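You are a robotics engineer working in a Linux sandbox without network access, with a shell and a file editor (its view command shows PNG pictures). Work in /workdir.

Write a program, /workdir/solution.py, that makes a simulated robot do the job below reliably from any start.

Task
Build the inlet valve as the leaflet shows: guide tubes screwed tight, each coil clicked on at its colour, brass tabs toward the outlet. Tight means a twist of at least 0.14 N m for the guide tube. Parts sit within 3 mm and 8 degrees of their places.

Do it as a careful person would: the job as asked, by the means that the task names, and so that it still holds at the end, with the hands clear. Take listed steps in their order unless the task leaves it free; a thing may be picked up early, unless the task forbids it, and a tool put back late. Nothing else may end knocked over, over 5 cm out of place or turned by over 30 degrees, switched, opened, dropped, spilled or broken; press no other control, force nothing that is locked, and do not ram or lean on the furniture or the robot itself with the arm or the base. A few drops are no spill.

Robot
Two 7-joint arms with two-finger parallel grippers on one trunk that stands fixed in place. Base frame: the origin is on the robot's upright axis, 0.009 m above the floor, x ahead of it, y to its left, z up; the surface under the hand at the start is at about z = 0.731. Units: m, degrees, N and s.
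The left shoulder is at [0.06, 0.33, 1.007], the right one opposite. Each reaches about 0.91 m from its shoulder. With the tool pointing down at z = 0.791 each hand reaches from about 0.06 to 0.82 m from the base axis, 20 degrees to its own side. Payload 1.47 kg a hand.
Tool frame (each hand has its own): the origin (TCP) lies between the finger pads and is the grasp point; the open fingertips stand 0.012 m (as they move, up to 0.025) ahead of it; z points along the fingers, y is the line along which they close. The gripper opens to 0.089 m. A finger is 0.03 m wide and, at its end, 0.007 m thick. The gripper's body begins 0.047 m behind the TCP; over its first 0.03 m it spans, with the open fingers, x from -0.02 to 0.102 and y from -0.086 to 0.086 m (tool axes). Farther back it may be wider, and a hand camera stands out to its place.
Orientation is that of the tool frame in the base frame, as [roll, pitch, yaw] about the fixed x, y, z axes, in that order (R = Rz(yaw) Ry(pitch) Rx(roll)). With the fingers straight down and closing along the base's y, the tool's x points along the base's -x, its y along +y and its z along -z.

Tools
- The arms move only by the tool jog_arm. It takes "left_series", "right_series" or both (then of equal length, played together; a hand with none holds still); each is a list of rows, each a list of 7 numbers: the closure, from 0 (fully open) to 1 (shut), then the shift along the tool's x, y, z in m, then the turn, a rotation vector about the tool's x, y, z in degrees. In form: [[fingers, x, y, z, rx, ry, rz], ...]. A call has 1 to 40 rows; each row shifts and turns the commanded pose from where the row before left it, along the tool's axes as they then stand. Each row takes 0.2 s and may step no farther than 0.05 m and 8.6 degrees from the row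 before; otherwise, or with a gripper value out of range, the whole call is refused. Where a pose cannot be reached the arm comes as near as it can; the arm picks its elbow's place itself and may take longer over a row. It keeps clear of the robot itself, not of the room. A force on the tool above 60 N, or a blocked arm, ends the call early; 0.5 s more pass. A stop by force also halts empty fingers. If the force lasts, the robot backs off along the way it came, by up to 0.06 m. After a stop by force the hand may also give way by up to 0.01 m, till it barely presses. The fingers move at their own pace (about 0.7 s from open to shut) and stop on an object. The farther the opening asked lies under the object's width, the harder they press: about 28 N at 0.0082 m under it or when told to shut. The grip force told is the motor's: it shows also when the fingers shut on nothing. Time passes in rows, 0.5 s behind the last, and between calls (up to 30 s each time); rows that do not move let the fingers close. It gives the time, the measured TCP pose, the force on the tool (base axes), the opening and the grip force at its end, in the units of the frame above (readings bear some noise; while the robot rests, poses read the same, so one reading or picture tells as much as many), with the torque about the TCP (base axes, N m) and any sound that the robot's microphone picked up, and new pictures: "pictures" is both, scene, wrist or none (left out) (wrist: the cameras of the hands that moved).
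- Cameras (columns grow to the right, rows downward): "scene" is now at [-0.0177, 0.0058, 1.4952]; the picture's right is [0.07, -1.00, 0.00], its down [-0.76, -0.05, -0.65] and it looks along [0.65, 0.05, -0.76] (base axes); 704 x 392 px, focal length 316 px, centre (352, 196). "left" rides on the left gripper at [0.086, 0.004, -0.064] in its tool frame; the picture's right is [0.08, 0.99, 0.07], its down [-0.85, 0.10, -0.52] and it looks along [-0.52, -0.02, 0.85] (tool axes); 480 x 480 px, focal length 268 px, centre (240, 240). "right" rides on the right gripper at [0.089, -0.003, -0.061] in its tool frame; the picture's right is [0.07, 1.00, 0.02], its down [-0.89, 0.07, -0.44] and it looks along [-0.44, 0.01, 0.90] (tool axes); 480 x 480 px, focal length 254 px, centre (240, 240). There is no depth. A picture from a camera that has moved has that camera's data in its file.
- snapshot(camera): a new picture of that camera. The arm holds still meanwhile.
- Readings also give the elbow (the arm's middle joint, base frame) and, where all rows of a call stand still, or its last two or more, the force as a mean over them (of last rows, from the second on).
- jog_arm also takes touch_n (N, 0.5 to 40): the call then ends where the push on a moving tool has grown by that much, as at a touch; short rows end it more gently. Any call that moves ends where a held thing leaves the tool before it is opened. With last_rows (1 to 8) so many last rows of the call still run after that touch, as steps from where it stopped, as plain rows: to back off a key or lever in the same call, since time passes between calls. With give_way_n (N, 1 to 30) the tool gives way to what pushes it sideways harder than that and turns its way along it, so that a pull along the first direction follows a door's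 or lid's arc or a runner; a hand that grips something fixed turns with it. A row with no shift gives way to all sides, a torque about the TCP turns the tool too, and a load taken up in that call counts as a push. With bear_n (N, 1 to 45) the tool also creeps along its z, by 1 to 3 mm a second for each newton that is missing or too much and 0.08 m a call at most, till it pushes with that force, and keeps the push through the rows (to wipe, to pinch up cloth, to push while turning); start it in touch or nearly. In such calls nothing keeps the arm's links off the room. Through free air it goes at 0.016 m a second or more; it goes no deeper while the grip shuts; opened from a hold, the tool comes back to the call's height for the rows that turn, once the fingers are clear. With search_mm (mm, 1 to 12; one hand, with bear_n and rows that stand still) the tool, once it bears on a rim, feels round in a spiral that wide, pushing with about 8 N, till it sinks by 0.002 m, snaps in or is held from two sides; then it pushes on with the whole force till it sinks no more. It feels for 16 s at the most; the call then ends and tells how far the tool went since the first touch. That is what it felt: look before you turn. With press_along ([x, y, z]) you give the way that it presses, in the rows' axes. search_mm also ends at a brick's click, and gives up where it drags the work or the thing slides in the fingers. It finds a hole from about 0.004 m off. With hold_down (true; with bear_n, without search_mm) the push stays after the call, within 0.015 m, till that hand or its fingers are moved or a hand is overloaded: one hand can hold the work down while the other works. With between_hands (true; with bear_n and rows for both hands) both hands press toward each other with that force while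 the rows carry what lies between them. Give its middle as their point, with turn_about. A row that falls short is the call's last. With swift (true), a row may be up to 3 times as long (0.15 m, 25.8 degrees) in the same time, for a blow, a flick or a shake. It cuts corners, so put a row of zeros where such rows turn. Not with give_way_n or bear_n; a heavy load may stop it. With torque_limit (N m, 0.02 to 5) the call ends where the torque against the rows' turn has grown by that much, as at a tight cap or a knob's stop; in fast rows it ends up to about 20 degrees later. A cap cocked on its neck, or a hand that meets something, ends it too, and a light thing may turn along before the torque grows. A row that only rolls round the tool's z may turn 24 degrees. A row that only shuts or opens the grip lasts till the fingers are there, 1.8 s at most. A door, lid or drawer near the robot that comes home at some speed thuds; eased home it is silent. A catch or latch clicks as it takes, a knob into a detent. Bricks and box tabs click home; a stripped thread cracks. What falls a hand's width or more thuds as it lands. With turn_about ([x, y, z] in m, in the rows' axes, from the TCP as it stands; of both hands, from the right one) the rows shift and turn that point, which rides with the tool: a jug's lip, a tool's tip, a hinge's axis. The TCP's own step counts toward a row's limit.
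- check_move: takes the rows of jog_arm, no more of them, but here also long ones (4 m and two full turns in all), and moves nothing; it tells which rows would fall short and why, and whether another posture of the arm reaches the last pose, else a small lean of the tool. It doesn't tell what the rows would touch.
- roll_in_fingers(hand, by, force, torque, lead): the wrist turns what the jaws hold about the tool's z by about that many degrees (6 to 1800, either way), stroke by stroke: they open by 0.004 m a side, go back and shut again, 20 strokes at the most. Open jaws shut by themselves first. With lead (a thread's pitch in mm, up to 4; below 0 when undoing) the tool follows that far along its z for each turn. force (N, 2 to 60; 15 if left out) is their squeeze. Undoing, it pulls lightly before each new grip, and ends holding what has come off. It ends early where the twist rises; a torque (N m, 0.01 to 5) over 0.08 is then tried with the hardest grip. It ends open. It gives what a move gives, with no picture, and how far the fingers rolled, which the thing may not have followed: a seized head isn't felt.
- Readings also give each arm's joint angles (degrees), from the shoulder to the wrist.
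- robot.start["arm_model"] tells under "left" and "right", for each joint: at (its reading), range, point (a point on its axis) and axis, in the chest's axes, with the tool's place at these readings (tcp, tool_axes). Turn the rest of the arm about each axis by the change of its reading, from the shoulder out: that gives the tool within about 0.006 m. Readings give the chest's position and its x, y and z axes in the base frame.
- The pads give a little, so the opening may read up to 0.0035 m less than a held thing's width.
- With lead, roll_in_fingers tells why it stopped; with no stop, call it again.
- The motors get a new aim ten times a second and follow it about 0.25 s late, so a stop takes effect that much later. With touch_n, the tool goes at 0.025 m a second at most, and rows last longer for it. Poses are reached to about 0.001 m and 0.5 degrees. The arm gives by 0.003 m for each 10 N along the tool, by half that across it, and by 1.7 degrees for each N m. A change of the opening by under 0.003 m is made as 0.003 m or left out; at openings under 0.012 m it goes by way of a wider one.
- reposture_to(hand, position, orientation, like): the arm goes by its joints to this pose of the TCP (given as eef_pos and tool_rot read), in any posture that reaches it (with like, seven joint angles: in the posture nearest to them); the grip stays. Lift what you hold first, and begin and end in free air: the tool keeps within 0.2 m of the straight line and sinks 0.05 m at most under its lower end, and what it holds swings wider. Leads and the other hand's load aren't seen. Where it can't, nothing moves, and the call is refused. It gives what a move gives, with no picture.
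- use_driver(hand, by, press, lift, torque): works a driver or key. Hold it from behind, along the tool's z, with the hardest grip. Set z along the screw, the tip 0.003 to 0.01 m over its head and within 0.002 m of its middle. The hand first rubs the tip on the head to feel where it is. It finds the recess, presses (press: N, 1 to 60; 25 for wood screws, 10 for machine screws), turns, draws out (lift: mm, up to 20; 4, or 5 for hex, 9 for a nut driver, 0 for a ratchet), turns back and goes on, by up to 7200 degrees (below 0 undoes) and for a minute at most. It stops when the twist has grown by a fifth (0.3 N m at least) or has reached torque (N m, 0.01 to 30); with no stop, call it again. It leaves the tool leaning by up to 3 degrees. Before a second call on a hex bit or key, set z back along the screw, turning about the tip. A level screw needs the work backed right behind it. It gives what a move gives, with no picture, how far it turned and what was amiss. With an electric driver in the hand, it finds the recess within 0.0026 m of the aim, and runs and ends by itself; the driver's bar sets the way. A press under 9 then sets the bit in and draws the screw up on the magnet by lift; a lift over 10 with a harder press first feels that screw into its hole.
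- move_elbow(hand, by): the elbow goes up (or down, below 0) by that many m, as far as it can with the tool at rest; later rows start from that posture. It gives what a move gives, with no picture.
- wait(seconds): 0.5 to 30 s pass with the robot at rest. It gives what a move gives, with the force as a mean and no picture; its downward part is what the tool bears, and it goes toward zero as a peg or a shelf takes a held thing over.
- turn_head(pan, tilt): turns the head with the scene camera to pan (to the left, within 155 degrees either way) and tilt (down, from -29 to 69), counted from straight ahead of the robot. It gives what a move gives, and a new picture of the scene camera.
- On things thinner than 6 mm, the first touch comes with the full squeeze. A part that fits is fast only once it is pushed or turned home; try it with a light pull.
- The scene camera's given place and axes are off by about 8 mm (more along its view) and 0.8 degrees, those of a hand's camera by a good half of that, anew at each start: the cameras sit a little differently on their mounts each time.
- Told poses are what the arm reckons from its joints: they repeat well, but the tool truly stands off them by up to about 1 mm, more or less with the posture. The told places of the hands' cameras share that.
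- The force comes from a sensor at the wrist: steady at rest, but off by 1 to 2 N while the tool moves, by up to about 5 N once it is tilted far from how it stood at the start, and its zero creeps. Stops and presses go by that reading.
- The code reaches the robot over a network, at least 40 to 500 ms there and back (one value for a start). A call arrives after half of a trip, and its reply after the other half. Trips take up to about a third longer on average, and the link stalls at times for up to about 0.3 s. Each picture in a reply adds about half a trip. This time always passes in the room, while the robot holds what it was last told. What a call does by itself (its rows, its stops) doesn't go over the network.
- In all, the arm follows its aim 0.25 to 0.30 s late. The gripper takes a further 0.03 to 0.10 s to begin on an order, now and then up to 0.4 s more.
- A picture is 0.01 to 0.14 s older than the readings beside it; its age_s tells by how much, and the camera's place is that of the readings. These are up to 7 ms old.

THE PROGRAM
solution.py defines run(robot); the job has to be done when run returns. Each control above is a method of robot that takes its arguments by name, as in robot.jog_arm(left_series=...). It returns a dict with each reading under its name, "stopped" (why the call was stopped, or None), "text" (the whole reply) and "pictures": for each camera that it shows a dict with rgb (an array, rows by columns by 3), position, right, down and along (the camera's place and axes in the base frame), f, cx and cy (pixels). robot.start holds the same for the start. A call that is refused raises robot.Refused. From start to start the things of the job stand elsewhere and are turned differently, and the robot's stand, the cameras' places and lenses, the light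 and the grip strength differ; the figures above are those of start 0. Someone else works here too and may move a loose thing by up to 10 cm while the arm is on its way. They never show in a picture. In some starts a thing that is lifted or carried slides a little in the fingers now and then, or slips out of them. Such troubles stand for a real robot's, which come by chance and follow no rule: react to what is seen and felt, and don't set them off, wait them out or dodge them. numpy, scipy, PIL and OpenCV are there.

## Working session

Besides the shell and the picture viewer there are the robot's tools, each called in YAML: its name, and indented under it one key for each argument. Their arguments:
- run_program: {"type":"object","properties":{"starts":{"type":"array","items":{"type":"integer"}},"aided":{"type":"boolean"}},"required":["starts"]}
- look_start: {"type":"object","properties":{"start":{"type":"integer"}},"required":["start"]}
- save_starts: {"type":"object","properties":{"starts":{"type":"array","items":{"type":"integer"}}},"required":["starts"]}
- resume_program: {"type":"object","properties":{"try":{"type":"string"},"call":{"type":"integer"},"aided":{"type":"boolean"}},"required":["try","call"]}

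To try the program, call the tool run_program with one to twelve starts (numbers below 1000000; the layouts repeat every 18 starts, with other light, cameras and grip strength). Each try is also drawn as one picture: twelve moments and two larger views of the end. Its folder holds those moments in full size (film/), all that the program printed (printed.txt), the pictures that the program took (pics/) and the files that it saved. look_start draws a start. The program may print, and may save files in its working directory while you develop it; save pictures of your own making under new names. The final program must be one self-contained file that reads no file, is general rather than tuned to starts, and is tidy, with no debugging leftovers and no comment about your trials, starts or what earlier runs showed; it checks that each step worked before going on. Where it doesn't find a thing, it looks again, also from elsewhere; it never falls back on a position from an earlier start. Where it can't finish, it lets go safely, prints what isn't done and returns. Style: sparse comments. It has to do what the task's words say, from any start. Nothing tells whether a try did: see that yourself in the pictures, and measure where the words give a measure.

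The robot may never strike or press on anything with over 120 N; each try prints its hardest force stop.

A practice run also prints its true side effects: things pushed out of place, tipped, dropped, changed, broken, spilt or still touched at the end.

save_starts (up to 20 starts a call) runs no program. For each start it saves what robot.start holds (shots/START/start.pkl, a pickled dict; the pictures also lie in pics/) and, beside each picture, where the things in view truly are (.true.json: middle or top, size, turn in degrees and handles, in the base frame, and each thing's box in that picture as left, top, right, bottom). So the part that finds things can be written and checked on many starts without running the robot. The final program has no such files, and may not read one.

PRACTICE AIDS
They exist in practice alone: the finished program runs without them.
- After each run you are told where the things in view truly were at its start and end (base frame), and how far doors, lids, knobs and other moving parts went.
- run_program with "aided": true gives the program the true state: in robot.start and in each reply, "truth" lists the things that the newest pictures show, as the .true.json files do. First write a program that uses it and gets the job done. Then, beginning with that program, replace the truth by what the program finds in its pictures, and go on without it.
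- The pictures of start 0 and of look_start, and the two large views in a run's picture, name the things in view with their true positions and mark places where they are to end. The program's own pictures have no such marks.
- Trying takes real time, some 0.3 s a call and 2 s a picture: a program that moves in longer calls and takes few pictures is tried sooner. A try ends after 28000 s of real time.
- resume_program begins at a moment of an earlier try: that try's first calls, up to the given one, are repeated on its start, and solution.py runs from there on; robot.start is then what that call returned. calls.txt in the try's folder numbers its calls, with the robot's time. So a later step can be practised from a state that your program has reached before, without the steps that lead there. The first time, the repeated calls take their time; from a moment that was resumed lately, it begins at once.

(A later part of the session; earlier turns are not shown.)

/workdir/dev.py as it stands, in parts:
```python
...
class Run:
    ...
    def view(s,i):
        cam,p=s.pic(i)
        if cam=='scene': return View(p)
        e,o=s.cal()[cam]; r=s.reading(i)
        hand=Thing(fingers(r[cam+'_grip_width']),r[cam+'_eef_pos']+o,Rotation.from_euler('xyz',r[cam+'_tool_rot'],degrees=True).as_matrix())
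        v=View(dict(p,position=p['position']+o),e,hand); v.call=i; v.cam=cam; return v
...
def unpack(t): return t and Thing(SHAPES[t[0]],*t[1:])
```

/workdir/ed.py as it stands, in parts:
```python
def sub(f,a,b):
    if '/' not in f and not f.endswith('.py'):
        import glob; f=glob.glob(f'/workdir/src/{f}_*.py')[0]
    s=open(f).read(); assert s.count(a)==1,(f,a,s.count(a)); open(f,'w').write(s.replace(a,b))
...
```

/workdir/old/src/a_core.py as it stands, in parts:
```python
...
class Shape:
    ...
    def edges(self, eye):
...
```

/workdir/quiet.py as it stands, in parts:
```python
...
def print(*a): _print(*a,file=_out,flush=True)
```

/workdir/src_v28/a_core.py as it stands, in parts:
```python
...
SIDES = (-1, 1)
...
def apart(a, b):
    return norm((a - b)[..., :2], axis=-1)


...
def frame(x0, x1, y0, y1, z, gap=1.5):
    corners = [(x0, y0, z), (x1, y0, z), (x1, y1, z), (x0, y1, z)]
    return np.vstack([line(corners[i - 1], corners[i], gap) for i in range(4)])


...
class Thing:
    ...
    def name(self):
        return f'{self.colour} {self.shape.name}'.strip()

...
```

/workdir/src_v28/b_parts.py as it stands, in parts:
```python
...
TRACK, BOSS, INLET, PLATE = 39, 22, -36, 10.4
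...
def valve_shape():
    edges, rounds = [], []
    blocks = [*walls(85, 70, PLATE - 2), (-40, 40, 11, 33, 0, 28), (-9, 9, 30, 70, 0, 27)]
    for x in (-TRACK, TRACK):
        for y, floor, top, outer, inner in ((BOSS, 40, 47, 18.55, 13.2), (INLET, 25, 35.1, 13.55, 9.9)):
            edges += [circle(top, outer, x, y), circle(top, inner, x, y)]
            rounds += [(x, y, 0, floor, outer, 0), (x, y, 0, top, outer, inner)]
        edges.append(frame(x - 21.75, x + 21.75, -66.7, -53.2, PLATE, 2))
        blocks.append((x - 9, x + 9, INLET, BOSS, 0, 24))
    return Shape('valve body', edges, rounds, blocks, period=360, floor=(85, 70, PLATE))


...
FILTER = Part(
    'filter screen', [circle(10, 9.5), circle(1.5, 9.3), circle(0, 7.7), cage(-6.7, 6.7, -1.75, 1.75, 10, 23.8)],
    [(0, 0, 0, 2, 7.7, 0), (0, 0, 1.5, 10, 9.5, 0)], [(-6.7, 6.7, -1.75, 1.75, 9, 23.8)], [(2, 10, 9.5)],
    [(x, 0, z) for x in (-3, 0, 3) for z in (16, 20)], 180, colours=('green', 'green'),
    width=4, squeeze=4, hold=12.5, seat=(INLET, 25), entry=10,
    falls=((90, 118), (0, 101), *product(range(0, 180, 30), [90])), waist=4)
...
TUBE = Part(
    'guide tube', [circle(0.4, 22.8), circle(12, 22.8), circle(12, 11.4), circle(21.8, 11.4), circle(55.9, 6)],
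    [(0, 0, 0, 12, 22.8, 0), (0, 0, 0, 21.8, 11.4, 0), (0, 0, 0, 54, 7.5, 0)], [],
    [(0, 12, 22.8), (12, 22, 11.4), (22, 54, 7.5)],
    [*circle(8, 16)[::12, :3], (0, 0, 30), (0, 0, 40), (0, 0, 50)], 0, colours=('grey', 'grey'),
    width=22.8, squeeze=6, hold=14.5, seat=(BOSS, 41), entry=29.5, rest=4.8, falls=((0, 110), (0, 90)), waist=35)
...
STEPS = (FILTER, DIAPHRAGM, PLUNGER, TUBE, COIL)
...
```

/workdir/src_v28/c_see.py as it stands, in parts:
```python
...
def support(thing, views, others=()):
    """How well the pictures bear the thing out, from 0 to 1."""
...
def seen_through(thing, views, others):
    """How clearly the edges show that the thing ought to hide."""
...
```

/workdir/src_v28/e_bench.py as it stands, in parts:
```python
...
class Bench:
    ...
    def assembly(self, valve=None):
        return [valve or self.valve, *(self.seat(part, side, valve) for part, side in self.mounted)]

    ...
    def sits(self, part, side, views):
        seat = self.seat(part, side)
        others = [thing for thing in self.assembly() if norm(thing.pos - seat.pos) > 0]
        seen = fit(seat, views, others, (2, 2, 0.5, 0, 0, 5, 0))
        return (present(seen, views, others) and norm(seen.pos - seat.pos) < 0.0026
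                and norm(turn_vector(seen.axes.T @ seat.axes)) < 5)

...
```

```bash
cd /workdir && cat src/g_job.py
```

```text
# ---- The job ----

BENCH_MIDDLE = np.array([0.6, 0.0, 0.735])
THREAD_PITCH, THREAD_TURN = 0.0015, 1280
SNUG, TIGHT = 0.06, 0.19
CLICK_FORCE = 52
GIVE = 0.0005  # m for each N of side force, so that a coil does not bind on its tube
PATIENCE = 45
PECKS = ((0, 0), (0, 0), (1.2, 0), (-1.2, 0), (0, 1), (0, -1))


class Job:
    def __init__(self, robot):
        self.robot = robot
        self.arms = [Arm(robot, 'left'), Arm(robot, 'right')]
        self.arm = None  # the one at work; the other is parked
        self.held = None  # the part in its fingers, in the tool's frame
        self.grip = self.move = None
        self.ready = self.regrip = False
        self.bench = self.planner = None

    # -- Getting about --

    def park(self, arm):
        arm.travel(arm.home, arm.home.pos[2], within=0.004)
        if abs(arm.joints[0] + arm.side * arm.bearing(arm.home.pos)) > 60:
            arm.unfold(arm.home)

    def use(self, arm):
        if self.arm and (self.arm is not arm or abs(arm.joints[0]) > 120):
            self.park(self.arm)
        self.arm = arm

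    def travel(self, goal, **options):
        self.arm.travel(goal, self.bench.headroom() + (0.06 if self.held else 0.05), **options)

    def load(self):
        return [self.in_hand()] if self.held else []

    def in_hand(self):
        pose = self.arm.pose
        return replace(self.held, pos=pose.pos + pose.axes @ self.held.pos, axes=pose.axes @ self.held.axes)

    def carrying_to(self, target):
        axes = target.axes @ self.held.axes.T
        return self.arm.pose_of(target.pos - axes @ self.held.pos, axes)

    # -- Looking --

    def look(self, point, roll, height, opening=FULL_OPENING, tilt=0):
        arm, point = self.arm, level(point, self.bench.table)
        point[1] = self.bench.middle + np.clip(point[1] - self.bench.middle, 0.17 - HALF_WIDTH, HALF_WIDTH - 0.17)
        hinge = turn(UP * arm.bearing(point)) @ (0, -1, 0)
        for lean in range(tilt, 31, 3):
            pose = Pose(point, arm.bearing(point) + arm.side * roll, hinge * lean)
            pose = pose.shifted(-pose.axes @ (0.03, 0, height)).at_height(point[2] + height)
            if arm.stretch(pose) <= STRETCH_LIMIT:
                break
        pose = arm.drawn_in(pose)
        while self.bench.clearance(pose.pos + hand_points(FULL_OPENING) @ pose.axes.T, self.bench.fixed) < 0.02:
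            pose = pose.shifted((-0.01, 0, 0))
        arm.travel(pose, self.bench.headroom() + 0.045, opening=None if self.held else opening,
                   pictures='wrist', within=0.004)
        return arm.view()

    def nearest_arm(self, point):
        return min(self.arms, key=lambda arm: apart(arm.shoulder, point) - 0.05 * (arm is self.arm))

    def views_of(self, point):
        self.use(self.arm if self.held else self.nearest_arm(point))
        rolls = np.array([100, 0, -100]) * (1 if self.arm.joints[6] > 0 else -1)
        return [self.look(point, roll, 0.16) for roll in rolls]

    def scan(self, point):
        self.bench.take_stock(self.views_of(point), point, self.load())

    def overview(self, stances, places):
        for pan, tilt in ((0, 48), (14, 40), (-14, 56)):
            self.robot.turn_head(pan=pan, tilt=tilt)
            view = View(self.robot.snapshot(camera='scene')['pictures']['scene'])
            thing, score = find(stances, [view], places, spread=(15, 15, 0, 0, 0, 10, 5))
            if score >= SURE:
                return thing
        return None

    def calibrate(self):
        """Fits the valve, its scale and how the hand cameras sit, from views all round it."""
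        bench, shots, matches = self.bench, [], []
        for arm in self.arms:
            self.use(arm)
            arm.camera_error, arm.offset = np.zeros(6), np.zeros(3)
            for roll, height, opening, tilt in ((60, 0.17, 0.089, 0), (130, 0.11, 0.089, 0), (0, 0.11, 0.06, 24),
                                                (-60, 0.1, 0.04, 0), (-130, 0.11, 0.089, 0)):
                view = self.look(bench.valve.pos, roll, height, opening, tilt)
                stances = [Thing(VALVE, np.zeros(3), turn(UP * yaw) @ bench.valve.axes, size)
                           for yaw in range(-6, 7, 2) for size in np.arange(0.84, 1.2, 0.025)]
                seen, score = find(stances, [view], disc(level(bench.valve.pos, bench.table), 0.055, 0.0015),
                                   spread=(5, 5, 5, 1, 1, 5, 3))
                if score < SURE:
                    raise Setback('the valve is not where it seemed to be')
                bench.valve.become(seen)
                shots.append((arm, view, replace(view.hand, shape=finger_outline(arm.width))))
                matches.append(view.match(seen, (), 2))
        start = Thing(VALVE, level(bench.valve.pos, bench.table), turn(UP * heading(bench.valve.axes[:, 0])))
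        camera = {1: slice(10, 16), -1: slice(16, 22)}

        def valves(x):
            for arm, view, _ in shots:
                view.correct(x[camera[arm.side]])
            return [(view, start.moved(x[:7] - arm.side * np.r_[x[7:10], 0, 0, 0, 0]), ()) for arm, view, _ in shots]

        def with_fingers(x):
            return valves(x) + [(view, outline, None) for _, view, outline in shots]

        spread = (20, 20, 20, 0, 0, 5, 5, 1, 1, 1, *(8, 8, 8, 1, 1, 1) * 2)
        x = np.zeros(len(spread))
        for slack in (100, 10, 2):
            x = solve(valves, x, spread, matches, slack)
        x = adjust(with_fingers, x, spread, (6, 4, 3, 2, 1.5))
        if min(support(valve, [view]) for view, valve, _ in valves(x)) < SURE:
            raise Setback('the views of the valve do not agree')
        for arm in self.arms:
            arm.camera_error, arm.offset = x[camera[arm.side]], arm.side * x[7:10] * MM
            arm.aim = arm.aim.shifted(arm.offset)
        bench.valve.become(start.moved(x[:7]))
        bench.table = bench.valve.pos[2]
        bench.read_labels([view for _, view, _ in shots])

    def prepare(self):
        self.arm = None
        for arm in self.arms:
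            if abs(arm.pose.psi) > 150:
                arm.unfold(replace(arm.home, psi=np.sign(arm.pose.psi) * 90))
            self.park(arm)
        valve = self.overview(headings(Thing(VALVE, np.zeros(3)), 6), disc(BENCH_MIDDLE, 0.35, 0.005))
        if not valve:
            raise Setback('the valve is not in sight')
        for arm in self.arms:
            arm.home = replace(arm.home, pos=np.where((1, 0, 1), arm.home.pos, arm.side * 0.36 + 0.3 * valve.pos[1]))
        self.bench = Bench(valve)
        self.planner = Planner(self.bench, self.arms)
        leaflet = self.overview([Thing(LEAFLET, np.zeros(3), turn(UP * yaw) @ turn((63, 0, 0)), size)
                                 for yaw in range(-130, -49, 4) for size in (0.94, 1, 1.06)],
                                disc(valve.pos + (0.25, 0, 0), 0.25, 0.008))
        self.bench.fixed = [leaflet] if leaflet else []
        self.calibrate()
        for arm in reversed(self.arms):
            self.use(arm)
            beside = self.bench.valve.pos + (0, arm.side * 0.27, 0)
            stances = headings(Thing(TRAY, np.zeros(3), size=self.bench.valve.size), 2)
            tray, score = find(stances, [self.look(beside, -90, 0.23)], disc(beside, 0.18, 0.003), [self.bench.valve])
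            self.scan(tray.pos if score >= SURE else beside)
        self.ready = True
        self.search(STEPS)

    def search(self, parts):
        """Looks ever farther from the hand until these parts are accounted for."""
        bench, start = self.bench, self.arm.pose.pos
        points = [bench.valve.pos + (x, y, 0) for x in (0.02, -0.17) for y in (-0.36, -0.18, 0, 0.18, 0.36)]
        for point in sorted(points, key=lambda point: apart(point, start)):
            if any(thing.shape in parts for thing in bench.missing(self.load())):
                self.scan(point)

    # -- Handling --

    def pick(self, move):
        thing, way = move.thing, move.take
        self.use(way.arm)
        arm, bench, width = self.arm, self.bench, way.grip.opening(thing)
        pose = way.pose(thing)
        over = max(pose.pos[2] + 0.05, *(other.top + 0.036 for other in bench.loose))
        self.travel(arm.drawn_in(pose.at_height(over)), opening=width + JAW_ROOM, pictures='wrist', within=0.003)
        if not bench.confirm(thing, [arm.view()]):
            raise Setback(f'the {thing.name} is not where it was')
        pose = way.pose(thing)
        arm.go(pose.shifted(UP * 0.04))
        met = arm.feel(pose.pos[2] - 0.0005, 4, step=0.004, rest=3, pictures='wrist')
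        if met and arm.pose.pos[2] > pose.pos[2] + 0.001:
            self.planner.blocked.append(pose)
            bench.loose.remove(thing)
            raise Setback(f'the fingers met something beside the {thing.name}')
        if not bench.confirm(thing, [arm.view()], (1, 1, 0, 0, 0, 1, 0)):
            raise Setback(f'the {thing.name} is not between the fingers')
        arm.jog(opening=width - thing.shape.squeeze * MM, rest=4)
        pose = way.pose(thing)
        seen, centred = ((thing.pos - hand.pos) @ hand.axes for hand in (arm.pose, pose))
        self.held = replace(thing, pos=np.where((1, 0, 1), seen, centred), axes=pose.axes.T @ thing.spun(way.spin).axes)
        self.move, self.grip, self.regrip = move, way.grip, False
        bench.loose.remove(thing)
        if not (self.holding() and arm.jog(arm.aim.shifted(UP * 0.04), step=0.01) and self.holding()):
            raise Setback(f'the {thing.name} is not in the fingers')

    def holding(self):
        width = self.grip.opening(self.held)
        return self.arm.grip > 2 and 0.45 * width < self.arm.width < width + 0.002

    def check_hand(self, view):
        """Makes sure of the held part, and follows it if it has slid down the fingers."""
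        if not self.holding():
            raise Setback(f'the {self.held.name} is not in the fingers')
        part, axes = replace(self.in_hand(), colour=''), self.arm.pose.axes
        if part.shape is DIAPHRAGM:
            part.axes = axes * (1, self.arm.width / self.grip.opening(part), 1) @ axes.T @ part.axes
        slides = np.arange(-1.5, 16, 0.5) * MM
        scores = np.array([support(part.shifted(axes[:, 2] * slide), [view]) for slide in slides])
        if scores.max() > max(LIKELY, 1.2 * scores[slides < 0.0017].max()):
            self.held = self.held.shifted((0, 0, slides[scores.argmax()]))
        if part.shape is TUBE:
            part = self.in_hand()
            seen = fit(part, [view], spread=(2, 0.3, 2, 0, 0, 0, 0), axes=axes)
            self.held = self.held.shifted((seen.pos - part.pos) @ axes * (0.6, 0, 0))

    def let_go(self, width):
        arm = self.arm
        arm.jog(opening=width + JAW_ROOM, rest=2)
        self.held = None
        arm.go(arm.drawn_in(arm.aim.shifted(UP * 0.03)), arm.drawn_in(arm.aim.shifted(UP * 0.06)),
               step=0.015, pictures='wrist', within=0.003)

    def set_down(self, target):
        arm, pose = self.arm, self.carrying_to(target)
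        self.travel(pose.shifted(UP * 0.04), pictures='wrist')
        self.check_hand(arm.view())
        if not (arm.feel(pose.pos[2] + 0.005, 4, step=0.004) or arm.feel(pose.pos[2] - 0.01, 3)):
            raise Setback('nothing under the part to put it on')
        target = replace(target, pos=level(self.in_hand().pos, target.pos[2]))
        self.let_go(self.grip.opening(target))
        if self.move.thing.fallen:
            self.scan(target.middle)
        else:
            self.bench.loose.append(target)

    def centre(self, point):
        """The arm steps by whole millimetres; a slight lean brings the part's foot the rest of the way."""
        arm = self.arm
        for _ in range(4):
            part = self.in_hand()
            off = (point - part.pos) * (1, 1, 0)
            shift, lean = np.trunc(off / MM + 0.2 * np.sign(off)) * MM, np.zeros(3)
            if not shift.any() and norm(off) > 0.00025 and part.tilt < 1.8:
                lean = np.degrees(np.cross(off, UP) / (arm.pose.pos[2] - part.pos[2]))
            if not (shift.any() or lean.any()):
                return
            arm.jog(Pose(arm.aim.pos + shift, arm.aim.psi, arm.aim.lean + lean), rest=2)

    def insert(self, side, spin, peck):
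        """Lowers the held part into its seat; True if it went all the way."""
        arm, bench, part = self.arm, self.bench, self.held.shape
        entry = part.entry * bench.valve.size * MM
        above = arm.drawn_in(self.carrying_to(bench.seat(part, side).spun(spin)).shifted(UP * (entry + 0.03)))
        self.travel(above, pictures='wrist', within=0.003)
        view = arm.view()
        self.check_hand(view)
        if not bench.track_valve([view], self.load()):
            raise Setback('the valve is not where it was')
        seat = bench.seat(part, side).spun(spin).shifted(turn(UP * above.psi) @ (*peck, 0) * MM)
        pose = self.carrying_to(seat)
        arm.go(pose.shifted(UP * (entry + 0.012)), pose.shifted(UP * (entry + 0.003)), within=0.002, step=0.01)
        self.centre(seat.pos)
        for force in (2.5, 6):
            met = arm.feel(pose.pos[2] - 0.003 - force * MM, force, step=0.0013)
            short = arm.pose.pos[2] - pose.pos[2]
            if met and short < (0.004 if part is TUBE else 0.0018):
                return True
            if not met or short > entry - 0.0025:
                break
        return arm.feel(arm.pose.pos[2] + 0.012, 3) and part.rest > 0

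    def mount(self, side, spin):
        bench, part, self.arm.heard = self.bench, self.held.shape, ''
        if not any(self.insert(side, spin, peck) for peck in PECKS):
            self.regrip = True
            raise Setback(f'the {self.held.name} does not go into its seat')
        self.let_go(self.grip.opening(self.held))
        if part is COIL and 'snap' in self.arm.heard:
            bench.mounted.append((part, side))
            bench.fastened.append((part, side))
        else:
            self.check_off(bench.mounted, part, side)

    def check_off(self, record, part, side):
        """Enters the step in that record if the picture bears it out."""
        views = [self.arm.view()]
        record.append((part, side))
        if not (self.bench.track_valve(views) and self.bench.sits(part, side, views)):
            record.pop()
            raise Setback(f'the {part.name} does not sit right')

    # -- Fastening --

    def hover(self, part, side, way):
        """Looks at a placed part from above and gives its true place."""
        bench = self.bench
        self.use(way.arm)
        seat = bench.seat(part, side)
        self.travel(self.arm.drawn_in(way.pose(seat).at_height(bench.headroom() + 0.05)), pictures='wrist',
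                    opening=way.grip.opening(seat) + JAW_ROOM, within=0.003)
        if not bench.track_valve([self.arm.view()]):
            raise Setback('the valve is not where it was')
        return bench.seat(part, side)

    def tighten(self, pivot):
        arm, at_stop = self.arm, False
        for _ in range(14):
            if arm.force[2] < 4:
                arm.jog(arm.aim.shifted(-UP * 0.002), rest=2)
            if arm.twist(pivot) >= TIGHT:
                return True
            if at_stop:
                arm.jog(arm.aim.swung(-0.5, pivot), rest=2)
            else:
                limit = TIGHT + 0.05 - max(arm.twist(pivot), 0)
                at_stop = not arm.jog(arm.aim.swung(-8, pivot), swing=0.7, torque_limit=limit)
            if arm.twist(pivot) >= TIGHT:
                return True
        return False

    def screw(self, side):
        bench = self.bench
        way = self.planner.best_way(bench.seat(TUBE, side), NUT_GRIPS, swing=40)
        tube = self.hover(TUBE, side, way)
        arm, base, width = self.arm, way.pose(tube), way.grip.opening(tube)
        others = [thing for thing in bench.around(tube.pos, 0.13) if apart(thing.pos, tube.pos) > MM]
        ends = []
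        for stride in (-6, 6):
            angle = 0
            while True:
                pose = base.swung(angle + stride, tube.pos)
                if not arm.reaches(pose) or self.planner.room(pose.shifted(-UP * 0.005), width, others) < 0.002:
                    break
                angle += stride
            ends.append(angle)
        arm.go(base.shifted(UP * 0.06))
        if arm.feel(base.pos[2], 4, step=0.004):
            raise Setback('the fingers met something beside the guide tube')
        turned, snug = 0, False
        while turned < 1.6 * THREAD_TURN:
            sunk = base.shifted(-UP * THREAD_PITCH * min(turned, THREAD_TURN) / 360)
            back = [*np.arange(arm.pose.psi - base.psi, ends[1], 16), ends[1]]
            arm.go(*(sunk.swung(a, tube.pos) for a in back), within=0.0013, swing=24, swift=True)
            arm.tare()
            arm.jog(opening=width - (0.01 if snug else 0.005), rest=2)
            if snug and self.tighten(tube.pos):
                self.let_go(width)
                self.check_off(bench.fastened, TUBE, side)
                return
            start = arm.aim.shifted(-UP * 0.001)
            arc = [start.swung(-a, tube.pos).shifted(-UP * THREAD_PITCH * a / 360)
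                   for a in np.arange(0, ends[1] - ends[0] + 1, 7.8)]
            snug = arm.twist(tube.pos) > SNUG or not arm.jog(*arc, torque_limit=SNUG) or arm.twist(tube.pos) > SNUG
            turned += start.psi - arm.pose.psi
            arm.jog(opening=width + JAW_ROOM, rest=1)
        raise Setback('the guide tube does not get tight')

    def click(self, side):
        way = self.planner.best_way(self.bench.seat(COIL, side), COIL_PUSHES)
        coil = self.hover(COIL, side, way)
        arm, pose = self.arm, way.pose(coil)
        arm.heard = ''
        arm.go(pose.shifted(UP * 0.012), opening=way.grip.opening(coil), within=0.001)
        arm.tare()
        arm.jog(arm.aim.shifted(-UP * 0.009), step=0.003)
        for _ in range(11):
            push = level(arm.force * GIVE, -0.003)
            if ('snap' in arm.heard or arm.force[2] > 35 or arm.pose.pos[2] < pose.pos[2] - 0.006
                    or not arm.jog(arm.aim.shifted(push), step=0.0015, rest=2)):
                break
        if 'snap' not in arm.heard and arm.force[2] > 12:
            arm.jog(arm.aim.shifted(-UP * 0.035), step=0.007, touch_n=max(CLICK_FORCE - arm.force[2], 1))
        if 'snap' in arm.heard:
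            self.bench.fastened.append((COIL, side))
        arm.jog(pose, pose.shifted(UP * 0.01), step=0.005)
        self.let_go(way.grip.opening(coil))
        if (COIL, side) in self.bench.to_do():
            raise Setback('the coil does not click on')

    # -- The course of the work --

    def fetch(self, part):
        bench, planner = self.bench, self.planner
        self.search([part])
        fallen = [thing for thing in bench.loose if thing.fallen]
        if fallen and (thing := bench.refind_part(fallen[0], self.views_of(fallen[0].middle))).fallen:
            self.pick(planner.righting(thing))
        else:
            takes = {thing: planner.ways(thing, top_grips(part)) for thing in bench.loose if thing.shape is part}
            self.pick(planner.seating(part, takes))

    def deliver(self):
        if self.move.side:
            takes = {self.in_hand(): {(self.arm, self.grip): Way(self.arm, self.grip)}}
            self.move = self.planner.seating(self.held.shape, takes, self.regrip)
        if self.move.side:
            self.mount(self.move.side, self.move.spin)
        else:
            self.set_down(self.move.target.spun(self.move.spin))

    def advance(self):
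        to_do = self.bench.to_do()
        part, placed = to_do[0][0], [side for _, side in set(to_do) & set(self.bench.mounted)]
        if self.held:
            self.deliver()
        elif placed:
            (self.screw if part is TUBE else self.click)(placed[0])
        else:
            self.fetch(part)

    def back_off(self):
        """Rises clear of the work, with the part if it is safely held and free."""
        arm = self.arm
        arm.aim = arm.pose
        if self.held and (not self.holding() or arm.feel(arm.pose.pos[2] + 0.01, 4)):
            self.held = None
        if not self.held and arm.grip > 2:
            arm.jog(opening=arm.width + 0.006, rest=2)
        arm.jog(arm.drawn_in(arm.pose.at_height(max(arm.pose.pos[2], self.bench.headroom() + 0.06))), step=0.015)

    def recover(self):
        if self.arm:
            self.back_off()
        if self.ready:
            self.bench.spilt = True
            self.scan(self.arm.pose.pos)
        else:
            self.prepare()

    def work(self):
        """Goes on until the job is done or one step keeps failing."""
        effort, trouble = Counter(), None
        while not self.ready or self.bench.to_do():
            step = self.ready and len(self.bench.to_do())
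            effort[step] += 3 if trouble else 1
            if effort[step] > PATIENCE:
                print(f"Giving up: {trouble or 'the work does not get on'}.")
                return
            try:
                (self.advance if self.ready and not trouble else self.recover)()
                trouble = None
            except (Setback, self.robot.Refused) as error:
                trouble = error

    def finish(self):
        with suppress(Setback, self.robot.Refused):
            if self.arm:
                self.back_off()
            if self.held:
                self.set_down(replace(self.in_hand(), pos=self.planner.free_spots()[0]))
        with suppress(Setback, self.robot.Refused):
            self.use(None)
        if not self.ready:
            print('Not done: the whole valve.')
            return
        for part, side in self.bench.to_do():
            print(f"Not done: the {part.name} on the {'HOT' if side == self.bench.hot_side else 'COLD'} side.")


def run(robot):
    job = Job(robot)
    job.work()
    job.finish()
```

```bash
cd /workdir && cat wrap.py test_drop.py ed.py; cat res.py ev.sh; cat v4.py v5.py
```

```text
# ======== practice-only logging ========
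import pickle as _pk, sys as _sys, time as _time, traceback as _tb
_out=None; _calls=[]; _truth=[]; _job=[None]; _events=[]; _extra={}
def _log(*a): print(*a,file=_out,flush=True)
def _who(d=2):
    f=_sys._getframe(d); n=[]
    while f and f.f_code.co_name not in('run',):
        c=f.f_code.co_name
        if not c.startswith(('_','<')) and c not in('jog','advance','work','travel','prepare','fasten','mount'): n.append(c)
        f=f.f_back
    return '.'.join(n[::-1])
def _f(a,k=1,n=1): return '['+' '.join(f'{x*k:.{n}f}' for x in a)+']'
def _vs_truth(t):
    key={'valve body':'body'}.get(t.shape.name,t.name if t.shape is COIL else t.shape.name)
    c=t.world((0,7.5*(t.shape is COIL),t.shape.height/2))
    T=[x for x in _truth if key in x['name']]
    if not T: return ''
    x=min(T,key=lambda x:norm(c-x['centre']))
    return f"dT {_f(c-x['centre'],1000)}"+(f" {wrap(heading(t.axes[:,0])-x['yaw'],t.shape.period):.1f}" if t.shape.period else '')+(f" Ttilt {x['tilt']}" if x['tilt'] else '')
def _pack(t): return t and (t.shape.name,t.pos,t.axes,t.size,t.colour)
class _Robot:
    def __init__(s,r):
        s.r=r; s.start=r.start; s.Refused=r.Refused; s._keep('start',{},r.start)
    def _keep(s,name,kw,r):
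        q=dict(r)
        if r.get('pictures'):
            for p in r['pictures'].values(): p['call']=len(_calls)
            q['pictures']={c:{k:v for k,v in p.items() if k!='rgb'} for c,p in r['pictures'].items()}
        _calls.append((name,kw,q))
        if r.get('truth'): _truth[:]=r['truth']
    def __getattr__(s,name):
        def _call(**kw):
            try: r=getattr(s.r,name)(**kw)
            except s.Refused as e:
                _log('REFUSED',name,e); _calls.append((name,kw,str(e))); raise
            s._keep(name,kw,r); h=kw.get('hand') or ('left' if 'left_series' in kw else 'right' if 'right_series' in kw else None)
            if h:
                x=[l[:75] for l in r['text'].split('\n') if not l.startswith(('chest','head','left_','right_','t:','left joints','right joints'))]
                _log(len(_calls)-1,h[0],_who(),r['t'],_f(r[h+'_eef_pos'],1000),'j',_f(r[h+'_joint angles'],1,0),'F',_f(r[h+'_contact_force']),'Tz',r[h+'_torque'][2],'w',round(r[h+'_grip_width']*1000,1),r[h+'_grasp_force'],*[l.replace('the force on the tool changed by as much','FORCE') for l in x])
            return r
        return _call
_View=View.__init__
def _view(s,picture,*a,**k): _View(s,picture,*a,**k); s.call=picture.get('call')
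View.__init__=_view
def _vp(views): return [(v.call,v.eye,v.axes) for v in views]
_support,_fit,_find=support,fit,find
def support(thing,views,others=()):
    q=_support(thing,views,others); w=_who()
    if 'find' not in w.split('.') and 'check_hand' not in w:
        _log('    SUP',w,thing.name,f'{q:.2f}',_f(thing.pos,1000),_vs_truth(thing)); _events.append(('sup',w,_pack(thing),q,_vp(views)))
    return q
def fit(thing,views,others=(),spread=ON_FLOOR,reaches=(3,2,1.5),axes=np.eye(3)):
    t=_fit(thing,views,others,spread,reaches,axes); w=_who()
    if 'find' not in w.split('.'):
        _log('    FIT',w,t.name,'d',_f((t.pos-thing.pos)@axes,1000),_f(turn_vector(t.axes@thing.axes.T)@axes),f'{_support(thing,views,others):.2f} {_support(t,views,others):.2f}',_vs_truth(t) if 'hand' in w else '')
        if 'hand' in w: _events.append(('fit',w,_pack(t),0,_vp(views)))
    return t
def find(stances,views,*a,**k):
    t0=_time.process_time(); t,q=_find(stances,views,*a,**k)
    _log('    FIND',_who(),stances[0].name,f'{q:.2f}',*((_f(t.pos,1000),f'tilt {t.tilt:.0f} s {t.size:.3f}',_vs_truth(t)) if t else ()),f'{_time.process_time()-t0:.1f}s'); _events.append(('find',_who(),_pack(t),q,_vp(views)))
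    return t,q
def _logged(name):
    f=getattr(Planner,name)
    def _plan(s,*a):
        t0=_time.process_time(); m=f(s,*a); w=m.take; P=w.pose(m.thing); Q=replace(w,spin=m.spin).pose(m.target)
        _log('PLAN',{'righting':'RIGHT','clearing':'RIGHT CLEAR'}.get(name,''),m.thing.name,w.arm.name,'side',m.side,f'tilt {w.grip.tilt:.0f} scant {w.grip.scant*1000:.0f} cost {m.cost:.1f} lean {norm(P.lean):.0f}@{w.arm.roll(P):.0f} > {norm(Q.lean):.0f}@{w.arm.roll(Q):.0f} ptilt {m.thing.tilt:.0f}>{m.target.tilt:.0f} {_time.process_time()-t0:.1f}s')
        return m
    setattr(Planner,name,_plan)
for _n in('seating','righting','clearing'): _logged(_n)
def _sb(s,*a): Exception.__init__(s,*a); _log('SETBACK',_who(),*a)
Setback.__init__=_sb
_cal=Job.calibrate
def _calibrate(s):
    _cal(s); _extra['cal']={a.name:(a.camera_error,a.offset) for a in s.arms}; _log('CAL',*[_f(a.camera_error,1,2) for a in s.arms],_f(s.arms[0].offset,1000,2),'s %.4f'%s.bench.valve.size,_vs_truth(s.bench.valve),'hot',s.bench.hot_side)
Job.calibrate=_calibrate
_ins=Job.insert
def _insert(s,side,spin,peck):
    ok=_ins(s,side,spin,peck); t=s.in_hand(); seat=s.bench.seat(t.shape,side); _log('INS' if ok else 'PECK',t.name,_f(t.pos-seat.pos,1000),_vs_truth(t)); return ok
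_ch=Job.check_hand
def _check_hand(s,view):
    z=s.held.pos[2]; _ch(s,view); t=s.in_hand(); _events.append(('hand',_who(),_pack(t),0,_vp([view]))); _log('SLID' if s.held.pos[2]!=z else '    HAND',t.name,round((s.held.pos[2]-z)*1000,1),_vs_truth(t))
Job.check_hand=_check_hand
_fin=Job.finish
def _finish(s):
    _fin(s); import resource; _log('END',[(p.name,d) for p,d in s.bench.to_do()],resource.getrusage(resource.RUSAGE_SELF).ru_maxrss//1000,'MB')
Job.finish=_finish
Job.insert=_insert
_run=run
def run(robot):
    global _out
    _out=open('out.txt','w')
    try: _run(_Robot(robot))
    except Exception as e:
        _log(_tb.format_exc()); print('FAILED',repr(e))
    finally: _pk.dump(dict(calls=_calls,events=_events,**_extra),open('log.pkl','wb'))
def run(robot):
    job = Job(robot)
    real = robot.jog_arm
    rng = np.random.default_rng(int(robot.start['left_eef_pos'][0] * 1e6) + int(robot.start['pictures']['scene']['rgb'].sum()))
    plan = {p: int(rng.integers(0, 2)) for p in STEPS}
    def _jog_arm(**kw):
        key = [k for k in kw if k.endswith('series')][0]; rows = kw[key]
        if job.held and 'insert' in _who() and len(rows) > 9 and kw.get('pictures'):
            plan[job.held.shape] -= 1
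            if plan[job.held.shape] == -1:
                k = int(rng.integers(0, len(rows) - 5)); w = job.grip.opening(job.held) + 0.012
                _log('PLAN TEST', job.held.name, k, len(rows) - 4)
                for r in rows[k:]: r[0] = 1 - w / FULL_OPENING
                r = real(**{key: rows[:k + 2]}); job.arm.opening = w
                return dict(r, stopped='dropped for the test')
        return real(**kw)
    robot.jog_arm = _jog_arm
    job.work()
    job.finish()
def sub(f,a,b):
    if '/' not in f and not f.endswith('.py'):
        import glob; f=glob.glob(f'/workdir/src/{f}_*.py')[0]
    s=open(f).read(); assert s.count(a)==1,(f,a,s.count(a)); open(f,'w').write(s.replace(a,b))
def block(f,start,end,new):
    """replace from start up to (not including) end"""
    import glob; f=glob.glob(f'/workdir/src/{f}_*.py')[0] if not f.endswith('.py') else f
    s=open(f).read(); assert s.count(start)==1,(start,s.count(start)); i=s.index(start); j=s.index(end,i+len(start)) if end else len(s)
    open(f,'w').write(s[:i]+new+s[j:])
"""res.py RUN.. : one short line per run"""
import sys,glob,re
for d in sorted(sum([glob.glob(f'/workdir/runs/{int(a):03d}_*') for a in sys.argv[1:]],[])):
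    L=open(d+'/out.txt').read().split('\n'); call=0; t=0; o=[]
    for l in L:
        m=re.match(r'(\d+) [lr] \S+ ([\d.]+)',l)
        if m: call,t=m.groups()
        if m and 'out of reach' in l and 'tuck' not in l: o.append(f'{call}:reach')
        if l.startswith(('SETBACK','SLID','PECK','REFUSED','Traceback','END')): o.append(f"{call}:"+re.sub(r'stopped in row \d+ \(\w+ hand\): |SETBACK | dT.*|; the comm.*','',l)[:70])
    print(d.split('/')[-1],t,' | '.join(o)[:520])
# ev.sh dir : short story of a run
awk '/^[0-9]+ [lr] /{c=$1} /^(PLAN (TEST|RIGHT)|SETBACK|END|SLID|PECK|REFUSED|Traceback)/{print c, $0}' $1/out.txt | sed -E 's/; the comm.*//; s/(green|grey|black) //; s/ screen//; s/ side 0//; s/ cost inf//; s/PLAN //; s/SETBACK \S+/!/; s/ [0-9.]+s$//; s/ dT.*//' | grep -v "dropped for the test" | cut -c1-${2:-130}
from dev import *
def truth_bench(r,call,skip):
    """bench from the truth at that call, without the part nearest to skip"""
    for k,w,t,q,V in r.events:
        if V[-1][0]>call: break
        if t and t[0]=='valve body' and k=='sup' and q>.35: valve=unpack(t)
    b=Bench(valve); b.hot_side=-1; b.spilt=True
    loose={}
    for k,w,t,q,V in r.events:
        if V[-1][0]>call: break
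        t=unpack(t)
        if t and q>.4 and t.shape not in(VALVE,LEAFLET) and 'take_stock' in w and not t.fallen:
            loose[t.name,np.sign(t.pos[1]-valve.pos[1])]=t
    T=[x for x in r.calls[call][2]['truth']]
    keep=[]
    for t in loose.values():
        c=t.world((0,7.5*(t.shape is COIL),t.shape.height/2))
        if any(t.shape.name in x['name'] and norm(c-x['centre'])<0.005 and x['tilt']<3 for x in T): keep.append(t)
    b.loose=keep; return b,T
if __name__=='__main__':
  ims=[]
  for run,st,call,name in ((26,124,134,'guide tube'),(26,124,222,'guide tube'),(26,136,150,'guide tube'),(26,136,230,'guide tube'),(26,136,428,'plunger'),(26,136,465,'plunger'),(26,133,251,'plunger'),(26,133,255,'plunger'),(26,124,193,'filter screen'),(26,138,82,'guide tube')):
    r=Run(run,st); b,T=truth_bench(r,call,name)
    I=[i for i in range(call-6,call+1) if r.calls[i][2].get('pictures')][-3:]
    vs=[r.view(i) for i in I]; c=np.mean([v.hand.pos for v in vs],0)
    out=[]
    for sh,col in ((FILTER,'green'),(PLUNGER,''),(TUBE,'grey'),(COIL,'red'),(COIL,'blue'),(DIAPHRAGM,'black')):
        t0=time.time(); t,q=b.find_part(Thing(sh,np.zeros(3),size=b.valve.size,colour=col),vs,c,0.14)
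        if sh.name==name:
            x=min([x for x in T if name in x['name']],key=lambda x:norm(t.middle-x['centre']))
            print(st,call,sh.name,round(q,2),(t.middle-x['centre'])*1000,round(t.tilt),x['tilt'],round(time.time()-t0,1),end=' | ')
            ims.append(overlay(vs[1],[t],zoom=3,centre=t.middle,r=50))
        else: out.append(f'{sh.name[:3]} {q:.2f}')
    print(*out,flush=True)
  montage(ims,5,'pics/a.png')
def case(run,st,call):
    r=Run(run,st); b,T=truth_bench(r,call,'')
    for part,side in product(STEPS,SIDES):
        s=b.seat(part,side)
        if any(part.name in x['name'] and apart(s.pos,np.array(x['centre']))<0.004 for x in T):
            b.mounted.append((part,side))
            if part.rest: b.fastened.append((part,side))
    I=[i for i in range(call-8,call+1) if not isinstance(r.calls[i][2],str) and r.calls[i][2].get('pictures')][-3:]
    vs=[r.view(i) for i in I]; return r,b,T,vs,np.mean([v.hand.pos for v in vs],0)
def model(sh,b,col=None): return Thing(sh,np.zeros(3),size=b.valve.size,colour=col or sh.colours[0])
from v4 import *
class RR: pass
ims=[]
for run,st,call,name,mounted in ((28,128,253,'guide tube',7),(28,131,53,'filter screen',1),(28,132,74,'filter screen',1),(28,137,186,'guide tube',6),(28,126,182,'plunger',4),(28,129,189,'plunger',4))[:5]:
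    r=Run(run,st); b,T=truth_bench(r,call,name)
    for part,side in product(STEPS,SIDES):
        s=b.seat(part,side)
        if any(part.name in x['name'] and apart(s.pos,np.array(x['centre']))<0.004 for x in T):
            b.mounted.append((part,side))
            if part.rest: b.fastened.append((part,side))
    I=[i for i in range(call-8,call+1) if r.calls[i][2].get('pictures')][-3:]
    vs=[r.view(i) for i in I]; c=np.mean([v.hand.pos for v in vs],0)
    out=[]
    for sh,col in sorted(((FILTER,'green'),(PLUNGER,''),(TUBE,'grey'),(COIL,'red'),(COIL,'blue'),(DIAPHRAGM,'black')),key=lambda a:a[0].name!=name):
        t0=time.time(); t,q=b.find_part(Thing(sh,np.zeros(3),size=b.valve.size,colour=col),vs,c,0.14)
        if sh.name==name:
            x=min([x for x in T if name in x['name']],key=lambda x:norm(t.middle-x['centre']))
            print(st,call,sh.name,round(q,2),(t.middle-x['centre'])*1000,round(t.tilt),x['tilt'],round(time.time()-t0,1),end=' | ')
            ims.append(overlay(vs[1],[t],zoom=3,centre=t.middle,r=60)); b.loose.append(t); f=t
        else: out.append(f'{sh.name[:3]} {q:.2f}')
    rr=RR(); rr.start=r.calls[0][2]; p=Planner(b,[Arm(rr,'left'),Arm(rr,'right')]); t0=time.time()
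    try:
        m=p.righting(f) if f.fallen else p.seating(f.shape,{f:p.ways(f,top_grips(f.shape))}); out.append(f'\n    {m.thing.name} {m.take.grip} {time.time()-t0:.0f}s')
    except Setback as e: out.append(str(e))
    print(*out,flush=True)
montage(ims,5,'pics/a.png')
```

```bash
cd /workdir && rm -rf src_v28 && cp -r src src_v28 && cat dev.py | head -60 && ls runs | tail -30
```

```text
import sys,pickle,glob,os,json,time
for f in sorted(glob.glob('/workdir/src/*.py')): exec(compile(open(f).read(),f,'exec'))
from util import montage, load, crop
def overlay(v,things,others=(),zoom=3,centre=None,r=None,gam=0.8,text=''):
    im=(255*(v.rgb/255.)**gam).astype(np.uint8)
    if centre is None: o=np.zeros(2); size=(im.shape[1]*zoom,im.shape[0]*zoom)
    else: o=v.project(np.array(centre))-r; size=(2*r*zoom,2*r*zoom)
    M=np.array([[zoom,0,zoom*(0.5-o[0])-0.5],[0,zoom,zoom*(0.5-o[1])-0.5]])
    im=cv2.warpAffine(im,M,(int(size[0]),int(size[1])),flags=cv2.INTER_CUBIC)
    for t in things:
        P,n=v.outline(t,[x for x in others if x is not t])
        for u in (v.project(t.world(P))-o)*zoom:
            cv2.circle(im,(int(u[0]*16-8),int(u[1]*16-8)),10,(255,0,255),-1,cv2.LINE_AA,4)
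    if v.hand: im=im[::-1,::-1].copy()
    cv2.putText(im,text,(3,14),0,0.45,(255,255,0),1,cv2.LINE_AA)
    return im
np.set_printoptions(precision=2,suppress=True,linewidth=200)
SHAPES={s.name:s for s in (VALVE,TRAY,LEAFLET,*STEPS)}
class Run:
    def __init__(s,n,st='*'):
        s.dir=glob.glob(f'/workdir/runs/{int(n):03d}_start{st}')[0] if not isinstance(n,str) else n; L=pickle.load(open(s.dir+'/log.pkl','rb')); s.calls,s.events=L['calls'],L['events']; s.extra=L
        s.files={}
        for cam in ('scene','left','right'):
            F=sorted(glob.glob(s.dir+f'/pics/*_{cam}.png'),key=lambda f:int(os.path.basename(f).split('_')[0]))
            I=[i for i,(n,k,r) in enumerate(s.calls) if not isinstance(r,str) and cam in (r.get('pictures') or {})]
            for i,f in zip(I[::-1],F[::-1]): s.files[i,cam]=f
    def pic(s,i):
        cam=list(s.calls[i][2]['pictures'])[0]
        return cam,dict(s.calls[i][2]['pictures'][cam],rgb=cv2.imread(s.files[i,cam])[:,:,::-1].copy())
    def reading(s,i):
        while 'left_eef_pos' not in s.calls[i][2]: i-=1
        return s.calls[i][2]
    def cal(s):
        if 'cal' in s.extra: return s.extra['cal']
        l=[l for l in open(s.dir+'/out.txt') if l.startswith('CAL')][0]
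        a=[np.array(x.split(']')[0].split(),float) for x in l.split('[')[1:4]]
        return dict(left=(a[0],a[2]*MM),right=(a[1],-a[2]*MM))
    def view(s,i):
        cam,p=s.pic(i)
        if cam=='scene': return View(p)
        e,o=s.cal()[cam]; r=s.reading(i)
        hand=Thing(fingers(r[cam+'_grip_width']),r[cam+'_eef_pos']+o,Rotation.from_euler('xyz',r[cam+'_tool_rot'],degrees=True).as_matrix())
        v=View(dict(p,position=p['position']+o),e,hand); v.call=i; v.cam=cam; return v
    def ev(s,i): return [(k,w,unpack(t),q) for k,w,t,q,V in s.events if any(v[0]==i for v in V)]
def unpack(t): return t and Thing(SHAPES[t[0]],*t[1:])
024_start140
024_start141
025_start131
025_start136
026_start124
026_start133
026_start136
026_start138
027_start142
027_start143
027_start144
027_start145
027_start146
027_start147
027_start148
027_start149
027_start150
027_start151
027_start152
027_start153
028_start126
028_start127
028_start128
028_start129
028_start131
028_start132
028_start134
028_start135
028_start137
028_start139
```

```bash
cd /workdir && cat > p7.py <<'E'
from ed import *
sub('b',"""        edges.append(frame(x - 21.75, x + 21.75, -66.7, -53.2, PLATE, 2))
        blocks.append((x - 9, x + 9, INLET, BOSS, 0, 24))
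""","""        label = (x - 21.75, x + 21.75, -66.7, -53.2)
        edges.append(frame(*label, PLATE, 2))
        blocks += [(x - 9, x + 9, INLET, BOSS, 0, 24), (*label, 0, PLATE - 2)]
""")
E
python p7.py; cat > v6.py <<'E'
from dev import *
for d in sorted(glob.glob('runs/02[68]_*')):
    if not os.path.exists(d+'/log.pkl'): continue
    r=Run(d); done=set()
    for k,w,t,q,V in r.events:
        if not(k=='sup' and 'take_stock.track_valve' in w and q>.35) or V[-1][0] in done: continue
        call=V[-1][0]; done.add(call)
        b=Bench(unpack(t)); b.hot_side=-1; T=r.calls[call][2].get('truth')
        if not T: continue
        for part,side in product(STEPS[:4],SIDES):
            s=b.seat(part,side)
            if any(part.name in x['name'] and apart(s.pos,np.array(x['centre']))<0.004 for x in T): b.mounted.append((part,side))
        vs=[r.view(v[0]) for v in V]; o=[]
        for part,side in product(STEPS[:3],SIDES):
            if part is not FILTER and (TUBE,side) in b.mounted: continue
            seat=b.seat(part,side); others=[x for x in b.assembly() if norm(x.pos-seat.pos)>0]
            o.append(f"{part.name[0].upper() if (part,side) in b.mounted else part.name[0]}{int(b.sits(part,side,vs))} {support(seat,vs,others):.2f}/{seen_through(seat,vs,others):.2f}".replace('0.','.'))
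        print(d[-3:],call,*o,flush=True)
E
timeout 550 python v6.py | cut -c1-130 | head -70
```

```text
124 147 f0 .15/.76 f0 .15/.79 d0 .10/.90 d0 .14/.00 p0 .03/.89 p0 .07/.89
124 205 f0 .15/.71 f0 .15/.77 d0 .09/.90 d0 .14/.00 p0 .03/.91 p0 .07/.90
124 259 f0 .15/.77 f0 .15/.72 d0 .11/.90 d0 .15/.00 p0 .04/.90 p0 .06/.89
124 306 f0 .15/.79 f0 .15/.78 d0 .10/.90 d0 .14/.00 p0 .03/.90 p0 .06/.89
124 354 f0 .15/.75 f0 .16/.68 d0 .10/.89 d0 .15/.00 p0 .05/.90 p0 .06/.90
124 402 f0 .15/.78 f0 .15/.72 d0 .11/.86 d0 .16/.00 p0 .03/.87 p0 .07/.90
124 451 f0 .15/.73 f0 .15/.73 d0 .12/.88 d0 .15/.00 p0 .03/.89 p0 .05/.90
124 498 f0 .15/.81 f0 .15/.71 d0 .09/.87 d0 .16/.00 p0 .03/.88 p0 .07/.89
136 156 f0 .15/.81 f0 .15/.84 d0 .12/.78 d0 .17/.85 p0 .07/.88 p0 .05/.92
136 221 f0 .13/.83 f0 .12/.82 d0 .15/.00 d0 .10/.83 p0 .08/.89 p0 .08/.88
136 267 f0 .13/.79 f0 .12/.83 d0 .14/.00 d0 .09/.82 p0 .09/.90 p0 .09/.88
136 326 f0 .13/.78 f0 .12/.82 d0 .14/.00 d0 .09/.83 p0 .09/.90 p0 .07/.92
136 377 f0 .14/.84 f0 .15/.85 d0 .12/.74 d0 .16/.89 p0 .08/.90 p0 .06/.93
136 443 f0 .15/.79 f0 .15/.85 d0 .11/.72 d0 .17/.87 p0 .09/.89 p0 .05/.93
136 489 f0 .14/.83 f0 .15/.85 d0 .12/.78 d0 .15/.85 p0 .08/.88 p0 .05/.92
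136 535 f0 .14/.78 f0 .15/.83 d0 .11/.72 d0 .16/.86 p0 .07/.90 p0 .06/.94
136 585 f0 .15/.79 f0 .15/.82 d0 .11/.71 d0 .19/.86 p0 .08/.88 p0 .06/.92
136 635 f0 .14/.83 f0 .15/.86 d0 .13/.76 d0 .17/.88 p0 .08/.90 p0 .07/.91
136 685 f0 .14/.81 f0 .15/.84 d0 .12/.76 d0 .17/.86 p0 .08/.88 p0 .06/.91
136 735 f0 .14/.80 f0 .15/.83 d0 .11/.79 d0 .16/.86 p0 .07/.89 p0 .07/.93
126 57 F1 .51/.01 f0 .15/.74 d0 .07/.89 d0 .09/.82 p0 .08/.86 p0 .11/.88
126 60 F1 .51/.07 f0 .12/.87 d0 .13/.81 d0 .09/.86 p0 .08/.90 p0 .07/.89
126 104 F1 .53/.13 f0 .14/.90 d0 .11/.00 d0 .05/.84 p0 .00/.00 p0 .03/.78
126 113 F1 .54/.17 f0 .14/.80 d0 .13/.00 d0 .06/.82 p0 .00/.00 p0 .04/.80
126 442 F1 .57/.02 F1 .57/.00
128 42 f0 .13/.81 f0 .19/.76 d0 .08/.91 d0 .07/.93 p0 .03/.81 p0 .03/.89
128 59 f0 .12/.86 f0 .13/.87 d0 .07/.91 d0 .06/.85 p0 .05/.87 p0 .03/.82
128 110 F1 .60/.07 F1 .57/.02 d0 .07/.85 d0 .07/.87 p0 .05/.81 p0 .03/.85
128 152 F1 .53/.02 F1 .57/.02 D1 .58/.00 D1 .46/.07 p0 .19/.73 p0 .11/.79
128 253 F1 .56/.03 F1 .55/.06 d0 .19/.00 p0 .03/.88
128 257 F1 .59/.06 F1 .56/.06 d0 .10/.81 p0 .05/.89
128 318 F1 .58/.09 F1 .55/.07 d0 .10/.75 p0 .03/.89
128 356 F1 .53/.03 F1 .46/.03 d0 .13/.69 p0 .07/.87
128 405 F1 .58/.10 F1 .55/.08 d0 .10/.78 p0 .05/.88
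128 443 F1 .53/.03 F1 .50/.04 d0 .15/.61 p0 .07/.89
128 493 F1 .56/.08 F1 .55/.09 d0 .10/.78 p0 .05/.88
128 532 F1 .53/.03 F1 .51/.03 d0 .13/.00 p0 .08/.90
128 581 F1 .58/.08 F1 .55/.10 d0 .10/.74 p0 .06/.87
128 619 F1 .54/.04 F1 .48/.03 d0 .13/.51 p0 .09/.86
128 670 F1 .57/.07 F1 .55/.08 d0 .10/.80 p0 .05/.88
131 54 f0 .15/.72 F1 .47/.01 d0 .10/.82 d0 .08/.88 p0 .07/.90 p0 .07/.90
131 57 f0 .13/.84 F1 .54/.03 d0 .14/.74 d0 .08/.84 p0 .10/.90 p0 .06/.86
131 114 f0 .14/.84 F1 .53/.05 d0 .12/.78 d0 .12/.86 p0 .05/.90 p0 .06/.91
131 150 f0 .14/.82 F1 .56/.04 d0 .15/.78 d0 .08/.86 p0 .07/.91 p0 .05/.91
131 196 f0 .14/.81 F1 .54/.03 d0 .12/.79 d0 .10/.88 p0 .05/.89 p0 .06/.92
131 233 f0 .13/.80 F1 .56/.04 d0 .14/.75 d0 .09/.88 p0 .08/.89 p0 .08/.91
131 281 f0 .14/.83 F1 .53/.03 d0 .12/.77 d0 .11/.86 p0 .06/.90 p0 .05/.92
131 317 f0 .14/.84 F1 .55/.07 d0 .15/.77 d0 .08/.84 p0 .08/.90 p0 .06/.87
131 366 f0 .14/.84 F1 .53/.03 d0 .11/.79 d0 .12/.88 p0 .05/.91 p0 .06/.93
131 400 f0 .14/.83 F1 .55/.03 d0 .16/.69 d0 .08/.85 p0 .08/.87 p0 .06/.87
131 448 f0 .14/.83 F1 .52/.03 d0 .12/.80 d0 .12/.89 p0 .04/.92 p0 .06/.93
137 43 f0 .16/.00 f0 .15/.85 d0 .10/.82 d0 .10/.93 p0 .08/.86 p0 .09/.91
137 80 F1 .55/.02 F1 .54/.02 d0 .09/.87 d0 .15/.00 p0 .06/.84 p0 .07/.89
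137 130 F1 .54/.10 F1 .59/.04 D1 .68/.00 D1 .41/.09 p0 .21/.80 P1 .32/.07
137 186 F1 .55/.06 F1 .58/.07 D1 .43/.06 D1 .43/.00 P1 .40/.09 P1 .30/.11
137 189 F1 .54/.04 F1 .54/.03 D1 .57/.00 D1 .40/.00 P1 .37/.07 P1 .30/.11
137 196 F1 .50/.13 F1 .57/.24 D1 .43/.11 D1 .41/.00 P1 .39/.05 P1 .32/.19
137 202 F1 .52/.01 F1 .56/.03 D1 .54/.00 D1 .41/.00 P1 .33/.07 P1 .32/.11
137 209 F1 .54/.07 F1 .60/.13 D1 .44/.05 D1 .45/.00 P1 .38/.10 P1 .30/.20
137 215 F1 .55/.02 F1 .56/.03 D1 .56/.00 D1 .43/.00 P1 .34/.07 P1 .30/.15
137 223 F1 .54/.08 F1 .59/.18 D1 .43/.04 D1 .42/.00 P1 .41/.10 P1 .28/.16
137 229 F1 .53/.01 F1 .54/.03 D1 .54/.00 D1 .42/.00 P1 .33/.08 P1 .28/.15
137 237 F1 .55/.08 F1 .59/.15 D1 .43/.05 D1 .43/.00 P1 .37/.08 P1 .32/.17
137 243 F1 .54/.01 F1 .56/.02 D1 .55/.00 D1 .42/.00 P1 .38/.07 P1 .34/.19
137 250 F1 .55/.08 F1 .61/.12 D1 .45/.07 D1 .43/.00 P1 .44/.05 P1 .36/.14
137 256 F1 .52/.01 F1 .56/.04 D1 .53/.00 D1 .41/.00 P1 .32/.07 P1 .33/.14
137 264 F1 .56/.08 F1 .61/.11 D1 .44/.09 D1 .45/.00 P1 .44/.07 P1 .31/.16
137 270 F1 .52/.01 F1 .54/.03 D1 .54/.00 D1 .42/.00 P1 .34/.04 P1 .33/.13
137 278 F1 .53/.08 F1 .60/.15 D1 .43/.03 D1 .42/.00 P1 .47/.05 P1 .30/.18
137 285 F1 .56/.11 F1 .55/.11 D1 .53/.07 D1 .43/.00 P1 .33/.07 P1 .30/.10
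```

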